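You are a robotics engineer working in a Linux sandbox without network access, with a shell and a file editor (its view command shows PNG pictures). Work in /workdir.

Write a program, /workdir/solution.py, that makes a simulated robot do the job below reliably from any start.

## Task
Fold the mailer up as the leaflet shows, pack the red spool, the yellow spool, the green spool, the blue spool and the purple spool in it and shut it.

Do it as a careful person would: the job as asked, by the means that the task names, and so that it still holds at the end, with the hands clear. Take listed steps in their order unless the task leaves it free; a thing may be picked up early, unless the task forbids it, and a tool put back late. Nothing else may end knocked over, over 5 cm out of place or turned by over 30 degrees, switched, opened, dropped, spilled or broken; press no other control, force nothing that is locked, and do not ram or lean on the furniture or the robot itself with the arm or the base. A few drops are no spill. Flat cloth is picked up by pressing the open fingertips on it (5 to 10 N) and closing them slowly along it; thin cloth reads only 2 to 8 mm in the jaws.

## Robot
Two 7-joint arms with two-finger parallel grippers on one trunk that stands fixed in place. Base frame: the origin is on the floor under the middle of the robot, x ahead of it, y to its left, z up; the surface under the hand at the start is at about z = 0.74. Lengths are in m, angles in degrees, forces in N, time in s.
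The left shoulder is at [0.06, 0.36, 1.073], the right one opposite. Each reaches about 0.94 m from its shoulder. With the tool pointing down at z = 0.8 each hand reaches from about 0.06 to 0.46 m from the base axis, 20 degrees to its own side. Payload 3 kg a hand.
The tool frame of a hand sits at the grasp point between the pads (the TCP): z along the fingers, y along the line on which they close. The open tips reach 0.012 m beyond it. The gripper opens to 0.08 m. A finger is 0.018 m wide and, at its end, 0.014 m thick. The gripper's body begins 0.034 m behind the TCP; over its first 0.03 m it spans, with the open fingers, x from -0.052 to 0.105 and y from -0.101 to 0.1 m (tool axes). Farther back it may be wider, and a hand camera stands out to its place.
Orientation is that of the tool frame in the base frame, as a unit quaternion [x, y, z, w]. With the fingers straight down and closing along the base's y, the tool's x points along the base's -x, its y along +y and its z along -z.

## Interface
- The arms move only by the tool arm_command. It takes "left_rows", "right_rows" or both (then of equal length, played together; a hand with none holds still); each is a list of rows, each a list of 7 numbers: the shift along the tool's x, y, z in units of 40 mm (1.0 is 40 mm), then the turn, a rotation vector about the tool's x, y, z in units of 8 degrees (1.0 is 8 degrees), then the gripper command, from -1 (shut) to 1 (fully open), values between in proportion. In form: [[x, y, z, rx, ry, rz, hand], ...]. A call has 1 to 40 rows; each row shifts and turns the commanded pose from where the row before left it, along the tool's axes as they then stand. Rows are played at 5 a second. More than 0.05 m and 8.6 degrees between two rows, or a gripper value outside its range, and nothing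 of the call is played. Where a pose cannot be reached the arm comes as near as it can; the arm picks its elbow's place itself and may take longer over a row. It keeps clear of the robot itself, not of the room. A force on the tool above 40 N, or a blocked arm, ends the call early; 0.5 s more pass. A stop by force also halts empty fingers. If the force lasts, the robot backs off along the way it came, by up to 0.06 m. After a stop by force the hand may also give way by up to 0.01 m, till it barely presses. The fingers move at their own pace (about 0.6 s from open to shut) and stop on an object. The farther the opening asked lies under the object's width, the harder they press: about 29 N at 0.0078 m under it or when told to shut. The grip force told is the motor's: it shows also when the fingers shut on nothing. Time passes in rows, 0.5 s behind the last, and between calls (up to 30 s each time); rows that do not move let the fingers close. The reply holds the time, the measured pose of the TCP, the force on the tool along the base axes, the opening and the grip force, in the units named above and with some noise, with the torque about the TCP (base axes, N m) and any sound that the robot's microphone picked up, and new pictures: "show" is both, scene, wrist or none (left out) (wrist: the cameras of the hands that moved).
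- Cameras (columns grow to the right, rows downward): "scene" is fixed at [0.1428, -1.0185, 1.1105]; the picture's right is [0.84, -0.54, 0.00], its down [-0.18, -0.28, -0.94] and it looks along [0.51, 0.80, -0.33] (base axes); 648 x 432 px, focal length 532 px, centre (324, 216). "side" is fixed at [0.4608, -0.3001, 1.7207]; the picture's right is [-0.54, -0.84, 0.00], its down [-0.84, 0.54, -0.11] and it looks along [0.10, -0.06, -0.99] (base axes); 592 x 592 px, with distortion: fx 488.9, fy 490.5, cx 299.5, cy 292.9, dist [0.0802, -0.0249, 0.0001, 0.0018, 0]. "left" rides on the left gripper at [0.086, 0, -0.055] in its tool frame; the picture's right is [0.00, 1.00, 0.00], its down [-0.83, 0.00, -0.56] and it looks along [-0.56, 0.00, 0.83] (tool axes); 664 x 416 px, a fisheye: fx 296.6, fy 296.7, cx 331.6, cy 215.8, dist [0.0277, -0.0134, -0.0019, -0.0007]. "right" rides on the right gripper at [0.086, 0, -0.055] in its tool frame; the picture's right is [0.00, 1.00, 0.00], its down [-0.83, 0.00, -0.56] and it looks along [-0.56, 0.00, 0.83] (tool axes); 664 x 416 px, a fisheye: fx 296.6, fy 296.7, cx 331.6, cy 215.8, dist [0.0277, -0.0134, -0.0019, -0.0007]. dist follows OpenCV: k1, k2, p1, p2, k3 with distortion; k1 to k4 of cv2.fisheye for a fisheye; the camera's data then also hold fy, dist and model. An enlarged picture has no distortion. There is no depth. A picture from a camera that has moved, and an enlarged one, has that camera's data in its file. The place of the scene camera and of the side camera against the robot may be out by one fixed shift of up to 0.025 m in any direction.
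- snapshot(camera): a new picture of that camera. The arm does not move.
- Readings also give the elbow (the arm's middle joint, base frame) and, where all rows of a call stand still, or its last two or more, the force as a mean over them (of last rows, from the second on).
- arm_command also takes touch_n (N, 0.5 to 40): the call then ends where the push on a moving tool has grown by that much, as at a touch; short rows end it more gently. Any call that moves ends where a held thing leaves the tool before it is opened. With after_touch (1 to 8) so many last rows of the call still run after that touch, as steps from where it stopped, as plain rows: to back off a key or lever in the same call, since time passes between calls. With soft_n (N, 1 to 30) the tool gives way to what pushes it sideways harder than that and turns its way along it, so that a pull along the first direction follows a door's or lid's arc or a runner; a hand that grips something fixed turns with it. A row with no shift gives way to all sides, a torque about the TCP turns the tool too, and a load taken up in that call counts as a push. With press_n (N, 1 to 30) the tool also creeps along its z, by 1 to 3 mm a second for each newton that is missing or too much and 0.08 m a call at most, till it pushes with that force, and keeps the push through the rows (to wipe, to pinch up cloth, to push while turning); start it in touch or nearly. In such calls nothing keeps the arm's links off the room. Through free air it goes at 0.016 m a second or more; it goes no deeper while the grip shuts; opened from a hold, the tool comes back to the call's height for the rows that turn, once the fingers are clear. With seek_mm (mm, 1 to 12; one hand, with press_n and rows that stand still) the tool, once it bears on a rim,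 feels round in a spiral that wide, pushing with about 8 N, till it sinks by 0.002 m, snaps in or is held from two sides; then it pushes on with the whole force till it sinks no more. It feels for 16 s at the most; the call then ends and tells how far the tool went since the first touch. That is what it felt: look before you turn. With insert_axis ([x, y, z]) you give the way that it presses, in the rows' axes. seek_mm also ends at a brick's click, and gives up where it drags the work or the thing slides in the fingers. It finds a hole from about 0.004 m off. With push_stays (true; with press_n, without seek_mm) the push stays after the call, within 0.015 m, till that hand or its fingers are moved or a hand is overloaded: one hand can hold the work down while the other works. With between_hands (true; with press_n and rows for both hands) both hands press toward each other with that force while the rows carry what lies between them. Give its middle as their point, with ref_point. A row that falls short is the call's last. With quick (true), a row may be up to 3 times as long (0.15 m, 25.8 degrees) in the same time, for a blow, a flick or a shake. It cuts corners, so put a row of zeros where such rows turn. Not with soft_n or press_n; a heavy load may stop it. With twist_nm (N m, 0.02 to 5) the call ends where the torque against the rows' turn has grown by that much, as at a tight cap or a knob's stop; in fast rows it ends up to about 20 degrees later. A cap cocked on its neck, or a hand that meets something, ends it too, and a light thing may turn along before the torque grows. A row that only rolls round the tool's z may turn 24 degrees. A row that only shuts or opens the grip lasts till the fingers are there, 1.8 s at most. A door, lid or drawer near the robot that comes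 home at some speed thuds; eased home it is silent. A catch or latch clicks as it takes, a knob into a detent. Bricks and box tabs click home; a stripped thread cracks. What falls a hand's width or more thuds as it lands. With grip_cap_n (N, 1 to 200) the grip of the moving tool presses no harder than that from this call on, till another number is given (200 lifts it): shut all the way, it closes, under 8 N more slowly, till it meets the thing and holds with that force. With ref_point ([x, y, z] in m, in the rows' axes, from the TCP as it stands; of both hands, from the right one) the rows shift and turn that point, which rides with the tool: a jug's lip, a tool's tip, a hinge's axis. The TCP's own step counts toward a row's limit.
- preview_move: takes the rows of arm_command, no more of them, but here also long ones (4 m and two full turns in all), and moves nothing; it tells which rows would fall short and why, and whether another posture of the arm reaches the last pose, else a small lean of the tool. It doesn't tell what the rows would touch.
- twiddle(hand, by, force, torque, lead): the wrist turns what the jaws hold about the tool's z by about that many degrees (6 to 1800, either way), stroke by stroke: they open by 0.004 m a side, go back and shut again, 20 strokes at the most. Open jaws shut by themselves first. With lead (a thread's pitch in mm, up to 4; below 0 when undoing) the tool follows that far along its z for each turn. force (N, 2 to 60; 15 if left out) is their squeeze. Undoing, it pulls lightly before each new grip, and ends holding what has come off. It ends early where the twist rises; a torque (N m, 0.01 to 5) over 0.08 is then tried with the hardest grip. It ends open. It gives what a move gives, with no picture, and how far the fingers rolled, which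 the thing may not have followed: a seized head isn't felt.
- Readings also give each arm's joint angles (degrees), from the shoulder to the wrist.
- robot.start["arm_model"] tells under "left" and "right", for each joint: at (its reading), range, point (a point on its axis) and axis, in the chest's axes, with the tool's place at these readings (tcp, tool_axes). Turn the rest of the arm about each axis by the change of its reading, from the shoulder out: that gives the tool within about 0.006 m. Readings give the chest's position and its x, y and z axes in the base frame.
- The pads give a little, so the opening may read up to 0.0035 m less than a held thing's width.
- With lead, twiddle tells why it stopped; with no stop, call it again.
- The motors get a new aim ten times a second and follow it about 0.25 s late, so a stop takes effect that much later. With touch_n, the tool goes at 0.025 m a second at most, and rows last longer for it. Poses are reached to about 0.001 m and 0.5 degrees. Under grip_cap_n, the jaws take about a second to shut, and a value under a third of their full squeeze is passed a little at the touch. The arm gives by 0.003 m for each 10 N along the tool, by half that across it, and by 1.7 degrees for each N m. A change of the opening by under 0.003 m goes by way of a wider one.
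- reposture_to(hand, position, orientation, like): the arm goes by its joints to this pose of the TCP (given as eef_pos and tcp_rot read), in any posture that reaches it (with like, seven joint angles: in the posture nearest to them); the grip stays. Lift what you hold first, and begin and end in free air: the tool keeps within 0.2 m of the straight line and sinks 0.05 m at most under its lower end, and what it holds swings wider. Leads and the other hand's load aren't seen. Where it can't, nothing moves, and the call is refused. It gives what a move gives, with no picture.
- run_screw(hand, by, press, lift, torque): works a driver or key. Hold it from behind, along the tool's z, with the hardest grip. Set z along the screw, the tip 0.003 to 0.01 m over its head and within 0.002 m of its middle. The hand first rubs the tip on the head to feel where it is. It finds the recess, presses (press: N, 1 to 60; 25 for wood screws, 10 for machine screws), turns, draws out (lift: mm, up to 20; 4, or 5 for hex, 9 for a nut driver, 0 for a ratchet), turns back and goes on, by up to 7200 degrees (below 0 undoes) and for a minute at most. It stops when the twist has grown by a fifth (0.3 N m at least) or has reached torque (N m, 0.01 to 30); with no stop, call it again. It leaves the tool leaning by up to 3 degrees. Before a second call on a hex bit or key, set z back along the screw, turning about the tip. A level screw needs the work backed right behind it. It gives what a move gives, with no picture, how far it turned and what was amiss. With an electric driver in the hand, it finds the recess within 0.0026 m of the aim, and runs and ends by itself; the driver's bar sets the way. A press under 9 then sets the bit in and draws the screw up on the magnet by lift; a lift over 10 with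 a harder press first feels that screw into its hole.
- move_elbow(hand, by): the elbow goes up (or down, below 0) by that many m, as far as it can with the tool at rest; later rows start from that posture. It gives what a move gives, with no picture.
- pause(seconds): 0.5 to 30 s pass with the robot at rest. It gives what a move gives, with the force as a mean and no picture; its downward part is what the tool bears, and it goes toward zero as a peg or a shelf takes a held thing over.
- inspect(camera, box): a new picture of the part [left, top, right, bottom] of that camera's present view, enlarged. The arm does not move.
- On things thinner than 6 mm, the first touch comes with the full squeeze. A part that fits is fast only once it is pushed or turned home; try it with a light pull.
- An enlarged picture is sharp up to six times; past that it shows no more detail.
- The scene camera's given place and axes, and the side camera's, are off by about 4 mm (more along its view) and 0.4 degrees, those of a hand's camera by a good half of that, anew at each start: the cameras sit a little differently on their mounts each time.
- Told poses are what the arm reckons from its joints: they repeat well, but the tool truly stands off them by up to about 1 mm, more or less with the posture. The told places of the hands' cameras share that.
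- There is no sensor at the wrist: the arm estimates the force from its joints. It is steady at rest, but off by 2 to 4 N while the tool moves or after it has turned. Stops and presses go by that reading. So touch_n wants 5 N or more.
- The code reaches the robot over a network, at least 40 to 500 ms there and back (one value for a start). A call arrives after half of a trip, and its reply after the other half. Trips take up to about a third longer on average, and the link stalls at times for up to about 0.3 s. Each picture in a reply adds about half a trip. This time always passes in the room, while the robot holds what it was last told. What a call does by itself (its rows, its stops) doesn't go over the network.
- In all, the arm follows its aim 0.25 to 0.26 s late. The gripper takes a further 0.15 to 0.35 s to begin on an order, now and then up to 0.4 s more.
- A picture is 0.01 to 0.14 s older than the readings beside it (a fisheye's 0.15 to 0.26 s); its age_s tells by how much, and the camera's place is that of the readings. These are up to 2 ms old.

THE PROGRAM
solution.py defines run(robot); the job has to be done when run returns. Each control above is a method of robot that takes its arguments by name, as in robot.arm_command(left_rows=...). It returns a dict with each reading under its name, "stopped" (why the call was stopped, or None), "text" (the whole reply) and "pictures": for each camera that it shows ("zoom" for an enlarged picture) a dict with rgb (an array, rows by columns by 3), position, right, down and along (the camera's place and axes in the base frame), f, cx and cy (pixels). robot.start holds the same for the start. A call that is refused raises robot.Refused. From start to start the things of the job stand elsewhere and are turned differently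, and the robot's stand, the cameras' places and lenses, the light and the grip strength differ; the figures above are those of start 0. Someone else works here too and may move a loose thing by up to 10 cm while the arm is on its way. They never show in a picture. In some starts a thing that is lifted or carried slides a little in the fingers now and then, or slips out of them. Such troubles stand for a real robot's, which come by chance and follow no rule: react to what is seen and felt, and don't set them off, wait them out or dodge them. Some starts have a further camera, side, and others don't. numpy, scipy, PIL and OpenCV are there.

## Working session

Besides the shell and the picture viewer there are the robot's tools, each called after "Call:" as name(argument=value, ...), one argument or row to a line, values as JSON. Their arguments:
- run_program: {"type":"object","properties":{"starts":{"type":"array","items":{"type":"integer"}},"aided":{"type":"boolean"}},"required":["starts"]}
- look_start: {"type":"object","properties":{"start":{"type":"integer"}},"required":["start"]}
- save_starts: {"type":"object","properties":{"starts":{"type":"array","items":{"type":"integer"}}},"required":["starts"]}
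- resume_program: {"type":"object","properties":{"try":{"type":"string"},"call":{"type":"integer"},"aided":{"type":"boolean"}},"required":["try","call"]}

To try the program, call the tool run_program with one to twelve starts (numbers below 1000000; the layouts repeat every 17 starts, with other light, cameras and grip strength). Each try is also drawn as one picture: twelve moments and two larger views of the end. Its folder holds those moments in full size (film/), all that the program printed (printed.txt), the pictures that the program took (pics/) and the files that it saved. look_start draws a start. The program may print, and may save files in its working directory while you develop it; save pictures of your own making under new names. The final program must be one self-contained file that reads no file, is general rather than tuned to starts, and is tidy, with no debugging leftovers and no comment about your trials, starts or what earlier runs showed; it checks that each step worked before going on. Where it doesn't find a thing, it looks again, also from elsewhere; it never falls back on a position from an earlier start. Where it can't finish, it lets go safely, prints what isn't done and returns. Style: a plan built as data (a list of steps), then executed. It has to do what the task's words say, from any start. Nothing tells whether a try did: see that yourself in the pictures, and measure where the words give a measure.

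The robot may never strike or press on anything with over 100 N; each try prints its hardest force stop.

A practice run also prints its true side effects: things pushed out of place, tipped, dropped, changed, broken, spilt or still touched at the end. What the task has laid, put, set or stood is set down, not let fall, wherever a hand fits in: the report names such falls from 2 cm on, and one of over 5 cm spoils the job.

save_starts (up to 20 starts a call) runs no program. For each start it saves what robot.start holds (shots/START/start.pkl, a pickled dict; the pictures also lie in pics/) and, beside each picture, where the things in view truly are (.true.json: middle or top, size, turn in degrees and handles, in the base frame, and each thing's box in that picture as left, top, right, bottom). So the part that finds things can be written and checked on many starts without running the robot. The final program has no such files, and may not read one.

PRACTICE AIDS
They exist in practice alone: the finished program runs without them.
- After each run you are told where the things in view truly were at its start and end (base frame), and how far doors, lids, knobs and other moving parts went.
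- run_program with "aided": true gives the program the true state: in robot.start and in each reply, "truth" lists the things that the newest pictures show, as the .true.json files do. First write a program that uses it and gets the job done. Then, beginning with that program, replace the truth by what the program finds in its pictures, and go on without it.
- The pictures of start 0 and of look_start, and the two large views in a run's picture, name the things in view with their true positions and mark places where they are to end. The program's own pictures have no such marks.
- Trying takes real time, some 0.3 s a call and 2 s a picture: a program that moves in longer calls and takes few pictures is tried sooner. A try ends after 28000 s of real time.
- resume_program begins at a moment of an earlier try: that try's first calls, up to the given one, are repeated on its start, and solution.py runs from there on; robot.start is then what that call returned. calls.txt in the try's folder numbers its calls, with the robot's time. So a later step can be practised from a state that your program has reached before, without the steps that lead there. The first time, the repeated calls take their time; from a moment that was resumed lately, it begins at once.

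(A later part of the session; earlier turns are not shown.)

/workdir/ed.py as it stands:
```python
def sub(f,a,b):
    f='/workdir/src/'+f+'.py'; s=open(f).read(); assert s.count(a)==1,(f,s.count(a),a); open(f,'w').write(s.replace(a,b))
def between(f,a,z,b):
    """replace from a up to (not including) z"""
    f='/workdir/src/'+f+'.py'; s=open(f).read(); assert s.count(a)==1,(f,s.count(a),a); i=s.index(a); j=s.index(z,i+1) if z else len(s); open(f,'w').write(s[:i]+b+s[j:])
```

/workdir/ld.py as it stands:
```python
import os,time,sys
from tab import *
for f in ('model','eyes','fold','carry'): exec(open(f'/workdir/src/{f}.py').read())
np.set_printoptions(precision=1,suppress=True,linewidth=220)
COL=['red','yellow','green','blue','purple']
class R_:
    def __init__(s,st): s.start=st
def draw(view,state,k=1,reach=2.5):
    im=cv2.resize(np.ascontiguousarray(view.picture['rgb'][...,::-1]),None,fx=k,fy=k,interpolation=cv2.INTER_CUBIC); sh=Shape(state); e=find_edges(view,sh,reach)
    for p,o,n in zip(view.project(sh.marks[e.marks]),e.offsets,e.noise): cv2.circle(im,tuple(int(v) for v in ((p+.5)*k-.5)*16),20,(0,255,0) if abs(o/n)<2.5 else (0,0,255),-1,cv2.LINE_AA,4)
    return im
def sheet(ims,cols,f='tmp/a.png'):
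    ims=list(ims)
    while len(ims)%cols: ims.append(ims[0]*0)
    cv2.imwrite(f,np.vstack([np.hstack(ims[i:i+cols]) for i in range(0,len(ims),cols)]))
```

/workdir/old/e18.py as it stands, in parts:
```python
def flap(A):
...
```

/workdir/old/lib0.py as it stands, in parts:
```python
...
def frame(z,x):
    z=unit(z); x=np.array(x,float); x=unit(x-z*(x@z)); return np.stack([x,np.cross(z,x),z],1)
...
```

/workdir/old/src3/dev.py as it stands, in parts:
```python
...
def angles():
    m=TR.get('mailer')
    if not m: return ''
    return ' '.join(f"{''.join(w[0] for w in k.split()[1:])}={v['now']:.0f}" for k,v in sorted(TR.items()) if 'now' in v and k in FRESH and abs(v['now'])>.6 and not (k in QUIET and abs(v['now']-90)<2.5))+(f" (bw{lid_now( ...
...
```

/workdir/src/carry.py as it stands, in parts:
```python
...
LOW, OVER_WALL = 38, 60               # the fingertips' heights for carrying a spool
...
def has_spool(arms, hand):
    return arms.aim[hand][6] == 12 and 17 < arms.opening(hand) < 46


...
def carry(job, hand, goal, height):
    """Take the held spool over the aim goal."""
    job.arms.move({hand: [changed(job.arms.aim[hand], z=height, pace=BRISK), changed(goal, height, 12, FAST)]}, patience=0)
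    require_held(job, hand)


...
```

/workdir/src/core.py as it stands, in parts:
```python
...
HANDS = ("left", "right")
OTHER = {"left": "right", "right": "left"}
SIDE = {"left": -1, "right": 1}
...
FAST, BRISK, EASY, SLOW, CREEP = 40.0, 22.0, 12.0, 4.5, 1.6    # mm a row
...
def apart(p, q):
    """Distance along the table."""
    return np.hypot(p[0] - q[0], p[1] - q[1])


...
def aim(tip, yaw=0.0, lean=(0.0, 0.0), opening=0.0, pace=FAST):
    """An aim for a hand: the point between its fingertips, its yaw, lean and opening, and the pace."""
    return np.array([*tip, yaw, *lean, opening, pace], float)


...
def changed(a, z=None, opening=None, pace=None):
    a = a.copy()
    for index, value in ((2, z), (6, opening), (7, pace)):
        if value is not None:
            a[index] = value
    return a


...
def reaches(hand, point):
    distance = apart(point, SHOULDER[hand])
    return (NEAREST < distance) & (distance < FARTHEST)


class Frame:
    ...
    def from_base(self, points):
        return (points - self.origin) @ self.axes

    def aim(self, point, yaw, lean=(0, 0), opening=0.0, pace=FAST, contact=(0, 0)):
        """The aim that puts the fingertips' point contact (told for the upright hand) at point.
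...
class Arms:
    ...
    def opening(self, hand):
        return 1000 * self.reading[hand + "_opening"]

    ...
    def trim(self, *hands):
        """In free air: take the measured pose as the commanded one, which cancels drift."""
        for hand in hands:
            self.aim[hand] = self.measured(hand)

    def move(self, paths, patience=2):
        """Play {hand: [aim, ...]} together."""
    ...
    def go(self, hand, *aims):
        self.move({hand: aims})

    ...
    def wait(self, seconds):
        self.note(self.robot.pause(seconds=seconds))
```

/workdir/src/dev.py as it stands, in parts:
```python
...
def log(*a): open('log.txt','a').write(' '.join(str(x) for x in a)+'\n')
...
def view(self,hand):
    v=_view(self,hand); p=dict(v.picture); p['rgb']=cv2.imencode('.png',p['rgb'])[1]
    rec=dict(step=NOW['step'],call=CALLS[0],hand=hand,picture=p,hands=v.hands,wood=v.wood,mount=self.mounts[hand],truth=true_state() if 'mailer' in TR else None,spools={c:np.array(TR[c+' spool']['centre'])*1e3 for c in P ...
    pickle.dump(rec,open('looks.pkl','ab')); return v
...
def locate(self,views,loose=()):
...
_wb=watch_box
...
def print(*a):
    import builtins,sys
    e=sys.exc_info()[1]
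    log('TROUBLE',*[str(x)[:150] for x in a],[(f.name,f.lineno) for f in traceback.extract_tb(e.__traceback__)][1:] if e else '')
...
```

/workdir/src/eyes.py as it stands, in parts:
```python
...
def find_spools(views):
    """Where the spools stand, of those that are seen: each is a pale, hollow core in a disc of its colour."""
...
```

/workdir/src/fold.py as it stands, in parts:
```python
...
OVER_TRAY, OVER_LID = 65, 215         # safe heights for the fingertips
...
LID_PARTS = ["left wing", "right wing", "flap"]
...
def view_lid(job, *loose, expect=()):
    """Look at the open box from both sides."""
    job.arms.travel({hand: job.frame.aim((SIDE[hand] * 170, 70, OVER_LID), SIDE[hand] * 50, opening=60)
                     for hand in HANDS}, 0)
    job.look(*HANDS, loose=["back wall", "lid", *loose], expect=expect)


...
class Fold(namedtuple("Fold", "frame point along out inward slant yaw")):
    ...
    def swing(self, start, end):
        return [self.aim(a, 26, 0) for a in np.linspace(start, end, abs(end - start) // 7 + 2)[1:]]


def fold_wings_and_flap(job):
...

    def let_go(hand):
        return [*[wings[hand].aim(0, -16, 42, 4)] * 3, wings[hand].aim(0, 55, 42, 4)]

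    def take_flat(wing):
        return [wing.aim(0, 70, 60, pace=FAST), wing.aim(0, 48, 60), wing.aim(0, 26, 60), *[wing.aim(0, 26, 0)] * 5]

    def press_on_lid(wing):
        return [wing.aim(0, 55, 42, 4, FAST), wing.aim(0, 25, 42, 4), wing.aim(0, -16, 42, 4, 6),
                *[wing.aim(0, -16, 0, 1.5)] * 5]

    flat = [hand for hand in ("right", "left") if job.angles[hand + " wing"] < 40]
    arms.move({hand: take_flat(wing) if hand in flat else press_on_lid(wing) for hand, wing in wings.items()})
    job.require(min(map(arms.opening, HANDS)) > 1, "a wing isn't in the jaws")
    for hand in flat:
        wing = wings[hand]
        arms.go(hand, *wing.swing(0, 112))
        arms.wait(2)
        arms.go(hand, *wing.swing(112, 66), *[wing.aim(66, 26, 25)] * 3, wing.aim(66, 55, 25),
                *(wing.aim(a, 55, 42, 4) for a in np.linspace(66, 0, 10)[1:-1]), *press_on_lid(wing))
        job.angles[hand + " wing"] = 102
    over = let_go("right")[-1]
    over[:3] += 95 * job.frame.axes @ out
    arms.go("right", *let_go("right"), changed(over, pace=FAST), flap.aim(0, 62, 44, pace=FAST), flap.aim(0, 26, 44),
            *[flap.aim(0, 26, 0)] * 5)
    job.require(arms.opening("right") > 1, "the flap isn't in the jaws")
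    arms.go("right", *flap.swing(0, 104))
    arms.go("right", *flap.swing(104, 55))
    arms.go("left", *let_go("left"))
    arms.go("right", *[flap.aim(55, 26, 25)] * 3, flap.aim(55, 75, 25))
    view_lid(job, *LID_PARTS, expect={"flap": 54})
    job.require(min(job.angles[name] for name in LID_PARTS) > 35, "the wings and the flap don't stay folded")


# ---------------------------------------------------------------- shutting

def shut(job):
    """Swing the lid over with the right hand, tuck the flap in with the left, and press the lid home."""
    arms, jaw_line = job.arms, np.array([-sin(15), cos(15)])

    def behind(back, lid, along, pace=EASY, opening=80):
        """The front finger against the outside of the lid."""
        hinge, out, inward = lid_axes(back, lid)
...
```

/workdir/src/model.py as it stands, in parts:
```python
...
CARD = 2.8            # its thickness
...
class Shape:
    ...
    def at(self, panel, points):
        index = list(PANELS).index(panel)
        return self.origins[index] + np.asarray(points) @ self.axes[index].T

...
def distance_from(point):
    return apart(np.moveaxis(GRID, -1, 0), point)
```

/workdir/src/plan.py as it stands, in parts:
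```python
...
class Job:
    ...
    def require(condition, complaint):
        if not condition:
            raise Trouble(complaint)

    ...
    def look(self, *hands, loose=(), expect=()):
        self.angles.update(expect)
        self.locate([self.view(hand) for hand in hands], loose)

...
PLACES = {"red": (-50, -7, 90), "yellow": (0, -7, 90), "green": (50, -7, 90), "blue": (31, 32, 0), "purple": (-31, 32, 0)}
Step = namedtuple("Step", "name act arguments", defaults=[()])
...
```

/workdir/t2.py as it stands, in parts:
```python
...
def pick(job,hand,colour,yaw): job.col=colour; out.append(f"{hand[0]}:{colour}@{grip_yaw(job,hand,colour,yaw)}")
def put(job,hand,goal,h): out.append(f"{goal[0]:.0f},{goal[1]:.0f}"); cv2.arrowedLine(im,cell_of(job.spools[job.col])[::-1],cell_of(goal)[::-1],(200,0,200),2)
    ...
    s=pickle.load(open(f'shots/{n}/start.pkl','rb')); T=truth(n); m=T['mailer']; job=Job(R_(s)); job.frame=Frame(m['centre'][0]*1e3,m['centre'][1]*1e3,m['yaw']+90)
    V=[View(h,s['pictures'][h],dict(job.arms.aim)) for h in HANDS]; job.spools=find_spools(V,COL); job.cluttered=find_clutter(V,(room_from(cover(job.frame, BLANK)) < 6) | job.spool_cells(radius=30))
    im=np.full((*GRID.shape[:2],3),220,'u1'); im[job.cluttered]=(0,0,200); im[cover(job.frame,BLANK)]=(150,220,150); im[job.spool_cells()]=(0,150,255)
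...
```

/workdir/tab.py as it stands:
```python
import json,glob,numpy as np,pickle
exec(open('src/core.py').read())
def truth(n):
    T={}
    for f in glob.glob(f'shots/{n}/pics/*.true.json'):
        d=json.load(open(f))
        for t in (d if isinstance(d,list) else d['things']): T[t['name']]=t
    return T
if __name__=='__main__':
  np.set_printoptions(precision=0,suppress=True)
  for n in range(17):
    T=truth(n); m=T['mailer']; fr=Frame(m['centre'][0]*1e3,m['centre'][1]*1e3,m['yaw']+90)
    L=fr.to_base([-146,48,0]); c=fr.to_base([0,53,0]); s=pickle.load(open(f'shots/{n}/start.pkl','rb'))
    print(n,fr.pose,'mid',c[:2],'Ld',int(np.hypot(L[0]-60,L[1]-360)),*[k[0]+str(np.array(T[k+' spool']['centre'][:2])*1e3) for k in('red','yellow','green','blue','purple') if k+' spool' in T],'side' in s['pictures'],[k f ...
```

```bash
cd /workdir && cat > /tmp/e.py <<'E'
from ed import *
between('fold','''    def let_go(hand):
        return [*[wings''','''# ---------------------------------------------------------------- shutting''','''    def take_flat(wing):
        return [wing.aim(0, 70, 60, pace=FAST), wing.aim(0, 48, 60), wing.aim(0, 26, 60), *[wing.aim(0, 26, 0)] * 5]

    def press_on_lid(wing):
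        """The jaws narrow on their way in, so that the wing can't stand between them as a strut."""
        return [wing.aim(0, 55, 38, 2, FAST), wing.aim(0, 25, 38, 2), wing.aim(0, -4, 38, 2, 6),
                wing.aim(0, -16, 22, 1, 2.5), *[wing.aim(0, -16, 0, 1.5)] * 5]

    def leave(wing):
        return [*[wing.aim(0, -16, 38, 2)] * 3, wing.aim(0, 55, 38, 2)]

    flat = [hand for hand in ("right", "left") if job.angles[hand + " wing"] < 40]
    arms.move({hand: take_flat(wing) if hand in flat else press_on_lid(wing) for hand, wing in wings.items()})
    job.require(min(map(arms.opening, HANDS)) > 1, "a wing isn't in the jaws")
    for hand in flat:
        wing = wings[hand]
        arms.go(hand, *wing.swing(0, 112))
        arms.wait(2)
        job.angles[hand + " wing"] = 102
        arms.go(hand, *wing.swing(112, 66), *[wing.aim(66, 26, 25)] * 3, wing.aim(66, 55, 25),
                *(wing.aim(a, 55, 38, 2) for a in np.linspace(66, 0, 10)[1:]))
        arms.go(hand, *press_on_lid(wing))
    job.require(max(map(arms.opening, HANDS)) < 9, "a wing doesn't lie on the lid")
    arms.go("right", *leave(wings["right"]))
    if job.angles["flap"] < 35:
        over = changed(arms.aim["right"])
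        over[:3] += 95 * job.frame.axes @ out
        arms.go("right", over, flap.aim(0, 62, 44, pace=FAST), flap.aim(0, 26, 44), *[flap.aim(0, 26, 0)] * 5)
        job.require(arms.opening("right") > 1, "the flap isn't in the jaws")
        arms.go("right", *flap.swing(0, 104))
        job.angles["flap"] = 54
        arms.go("right", *flap.swing(104, 55), *[flap.aim(55, 26, 25)] * 3, flap.aim(55, 75, 25))
    arms.go("left", *leave(wings["left"]))
    view_lid(job, *LID_PARTS)
    job.require(min(job.angles[name] for name in LID_PARTS) > 35, "the wings and the flap don't stay folded")


''')
E
echo; ./lg 055_start106 | sed -n '/## seat/,$p' | cut -c1-150 | head -12
```

```text
## seat the tabs 152 323
 .153 330s 484,-185,-1 fw50 wt51 iw60 lfe81 rfe81 t0 | [-11 -63 64] F[-3 1 -3] o0 j-29 | [66 109 4] F[4 -1 21] o0 j-68
 STOP stopped in row 8 (right hand): the force on the tool passed its limit at 40 N (the readings are from after the stop); the commande
 .154 334s 496,-187,-3 fw13 wt57 iw63 lfe67 rfe72 t0 | [-7 -83 25] F[-5 1 -1] o50 j-30 | [63 103 5] F[4 3 -2] o8 j-68
 .155 335s 497,-187,-3 wt87 iw86 t0 | [-8 -76 11] F[-4 -1 4] o50 j-32 | [62 101 5] F[6 13 16] o0 j-69
 .156 343s 495,-186,-2 fw10 wt78 iw104 lfe72 rfe77 t0 | [-10 -73 65] F[-5 2 -2] o0 j-29 | [64 100 5] F[5 7 18] o0 j-68
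 .157 346s 495,-186,-2 wt80 iw100 lfe70 rfe76 t0 | [-9 -73 10] F[-4 2 2] o50 j-32 | [65 100 5] F[5 7 18] o0 j-68
 .158 354s 494,-186,-2 fw9 wt78 iw104 lfe71 rfe76 t0 | [-9 -72 66] F[-5 1 -4] o0 j-28 | [64 101 5] F[4 6 19] o0 j-68
 .159 357s 494,-186,-2 wt80 iw101 lfe70 rfe76 t0 | [-9 -72 10] F[-7 2 4] o50 j-31 | [64 101 5] F[4 5 20] o0 j-68
 .160 365s 493,-186,-2 fw9 wt77 iw105 lfe70 rfe76 t0 | [-10 -71 66] F[-5 2 -2] o0 j-29 | [64 101 5] F[3 4 21] o0 j-68
 .161 368s 493,-186,-2 wt80 iw101 lfe69 rfe76 t0 | [-9 -71 10] F[-4 2 2] o50 j-32 | [64 101 5] F[3 4 21] o0 j-68
TROUBLE Couldn't seat the tabs: the tabs haven't clicked home [('seat_front', 763)]
```

```bash
cd /workdir && python3 - <<'E'
s=open('/tmp/e.py').read()
i=s.index('    arms.go("right", *leave(wings["right"]))'); j=s.index('    view_lid(job, *LID_PARTS)')
s=s[:i]+'''    over, resting = changed(leave(wings["right"])[-1], pace=FAST), round(job.angles["flap"])
    over[:3] += 95 * job.frame.axes @ out
    arms.go("right", *leave(wings["right"]), over, flap.aim(0, 62, 44, pace=FAST), flap.aim(resting, 62, 44),
            flap.aim(resting, 26, 44), *[flap.aim(resting, 26, 0)] * 5)
    job.require(arms.opening("right") > 1, "the flap isn't in the jaws")
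    arms.go("right", *flap.swing(resting, 104))
    job.angles["flap"] = 54
    arms.go("right", *flap.swing(104, 55))
    arms.go("left", *leave(wings["left"]))
    arms.go("right", *[flap.aim(55, 26, 25)] * 3, flap.aim(55, 75, 25))
'''+s[j:]
s+='''
sub('fold',"for a in (120, 100, 80, 50)), at(length, OVER_TRAY, FAST))","for a in (120, 100, 80, 50)), at(15, 150, FAST))")
sub('fold',"job.angles[name] > 45, f\\"the {name} doesn","job.angles[name] > 40, f\\"the {name} doesn")
between('carry','def watch_box','# ---------------------------------------------------------------- moving the blank',\'\'\'def packed(job):
    """Which spools are at their places. The hands look from far enough off to leave each other room to work."""
    aims = {hand: job.frame.aim((s * 255, 0, 200), s * 90, opening=80) for hand, s in SIDE.items()}
    job.arms.move({hand: [changed(a, z=max(job.arms.aim[hand][2], 110)), a] for hand, a in aims.items()})
    job.arms.trim(*HANDS)
    views = [job.view(hand) for hand in HANDS]
    job.locate(views)
    seen = find_spools(views)
    job.spools.update(seen)
    return [colour for colour, place in seen.items() if apart(job.frame.from_base([*place, 0]), PLACES[colour]) < 11]


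def pack(job, colour):
    """Put a spool at its place in the box."""
    if colour in packed(job):
        return
    x, y, yaw = PLACES[colour]
    across = job.frame.from_base([*job.spools[colour], 0])[0]
    hand = "left" if reaches("left", job.spools[colour]) and across < 0 else "right"
    pick(job, hand, colour, 90 * SIDE[hand])
    if abs(across) > 170:
        carry(job, hand, job.frame.aim((205 * np.sign(across), y, 0), yaw * SIDE[hand]), LOW)
    job.look(OTHER[hand])
    put(job, hand, job.frame.aim((x, y, 6 + CARD), yaw * SIDE[hand]), OVER_WALL)
    job.require(colour in packed(job), f"the {colour} spool isn't at its place in the box")


def count_spools(job):
    """See that no spool has left its place."""
    for colour in sorted(set(PLACES) - set(packed(job))):
        pack(job, colour)


\'\'\')
sub('plan',\'\'\'pack, [colour, *place]) for colour, place in PLACES.items()),
\'\'\',\'\'\'pack, [colour]) for colour in PLACES),
    Step("count the spools in the box", count_spools),
\'\'\')
sub('dev',\'\'\'_wb=watch_box
def watch_box(job):
    _wb(job); log('  box',*[f"{c[0]}{job.frame.from_base([*p,0])[:2].round()}" for c,p in job.spools.items()])\'\'\',\'\'\'_wb=packed
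def packed(job):
    r=_wb(job); log('  box',*[f"{c[0]}{job.frame.from_base([*p,0])[:2].round()}" for c,p in job.spools.items()]); return r\'\'\')
sub('carry','aim((520, 200, OVER_LID)','aim((500, 280, OVER_LID)')
sub('carry','np.argmin(distance_from(place)[free])','np.argmin((distance_from(place) + np.maximum(cells[1] - 60, 0))[free])')
sub('plan',\'\'\'        if has_spool(arms, hand):
            put(job, hand, job.picked[hand], OVER_WALL)
\'\'\',\'\'\'        for goal in job.picked.get(hand), changed(arms.aim[hand], z=8):
            if has_spool(arms, hand):
                with suppress(Trouble):
                    put(job, hand, goal, OVER_WALL)
\'\'\')
sub('plan','for mishaps in range(3):','for mishaps in range(4):')
sub('plan',\'\'\'    job.locate(views, ["back wall", "lid"] if job.angles["inner wall"] > 45 else ["left side", "right side", "front wall"])\'\'\',
\'\'\'    tray_done = job.arms.clicks >= 2
    job.locate(views, ["back wall", "lid", *LID_PARTS] if tray_done else ["left side", "right side", "front wall"])\'\'\')
'''
open('/tmp/e.py','w').write(s)
E
PYTHONPATH=. python3 /tmp/e.py && ./mk && sed -i 's/job.spools=find_spools(V,COL)/job.spools={c:np.array(T[c+" spool"]["centre"][:2])*1e3 for c in COL}/' t2.py && python3 t2.py
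```

```text
0 [ 475. -180.    0.] l:purple@-45 444,72 r:blue@15 616,76 SS32 EE38 SS20 0.3
1 [ 465. -180.    0.] l:purple@-45 520,28 r:blue@15 696,-568 r:red@45 416,32 SS28 0.1
2 [ 475. -190.   -6.] l:purple@-45 576,8 r:blue@45 528,68 r:yellow@30 436,-640 r:green@45 592,112 S13 FF9 S13 FF10 SS24 0.3
3 [ 435. -160.    6.] l:purple@-45 476,52 l:blue@-45 396,60 r:red@45 540,-552 SS28 0.1
4 [ 475. -180.    0.] l:blue@-45 532,28 l:purple@-45 424,32 FF15 SS21 0.1
5 [ 475. -180.    0.] l:blue@-45 576,28 l:purple@-45 424,32 SS30 0.1
6 [ 475. -190.   -3.] r:purple@45 576,12 r:blue@45 504,32 r:red@45 560,-640 SS30 0.1
7 [ 475. -200.   -3.] l:purple@-45 580,4 l:blue@-45 432,12 r:yellow@45 480,-620 FF14 SS20 0.2
8 [ 475. -180.    0.] l:purple@-45 532,28 l:blue@-45 580,88 SS28 0.1
9 [ 475. -180.    0.] l:purple@-45 620,28 l:blue@-45 532,28 SS26 0.1
10 [ 475. -180.    0.] l:purple@-45 632,28 r:blue@45 556,28 r:red@45 620,-544 r:green@45 444,-516 FF16 SS25 0.2
11 [ 475. -180.    0.] l:purple@-45 596,28 l:blue@-45 516,36 r:yellow@30 720,-504 r:green@45 792,-484 SS26 0.2
12 [ 455. -200.   -6.] l:blue@-45 524,8 r:purple@45 448,24 SS25 0.1
13 [ 475. -180.    0.] l:purple@-45 672,28 l:blue@-45 532,28 SS30 0.1
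14 [ 475. -240.   -6.] l:purple@-45 564,-40 l:blue@-45 440,-28 r:yellow@30 588,-644 S13 SS25 0.2
15 [ 465. -170.    3.] l:blue@-30 608,44 l:purple@-45 532,40 r:green@45 716,-548 SS27 0.1
16 [ 475. -180.    0.] l:blue@-45 628,72 r:purple@30 552,88 r:green@45 532,-528 SS38 EE38 SS20 0.4
```

```bash
cd /workdir && python3 - <<'E'
exec(open("ld.py").read())
for n in range(17):
    T=truth(n); print(n,*[f"{k}{np.round(np.array(t.get('centre',t.get('top',[0,0,0])))*100).astype(int).tolist()}{np.round(np.array(t.get('size',[0]))*100).astype(int).tolist()}".replace(' ','') for k,t in T.items() if not k.startswith('mailer') and 'spool' not in k and 'leaflet' not in k and 'shirt' not in k])
E
```

```text
0
1
2
3
4
5
6
7
8
9
10
11 dobbylag[34,-78,75][21,3,1]
12
13 dobbylag[34,-77,75][21,3,1]
14
15
16
```

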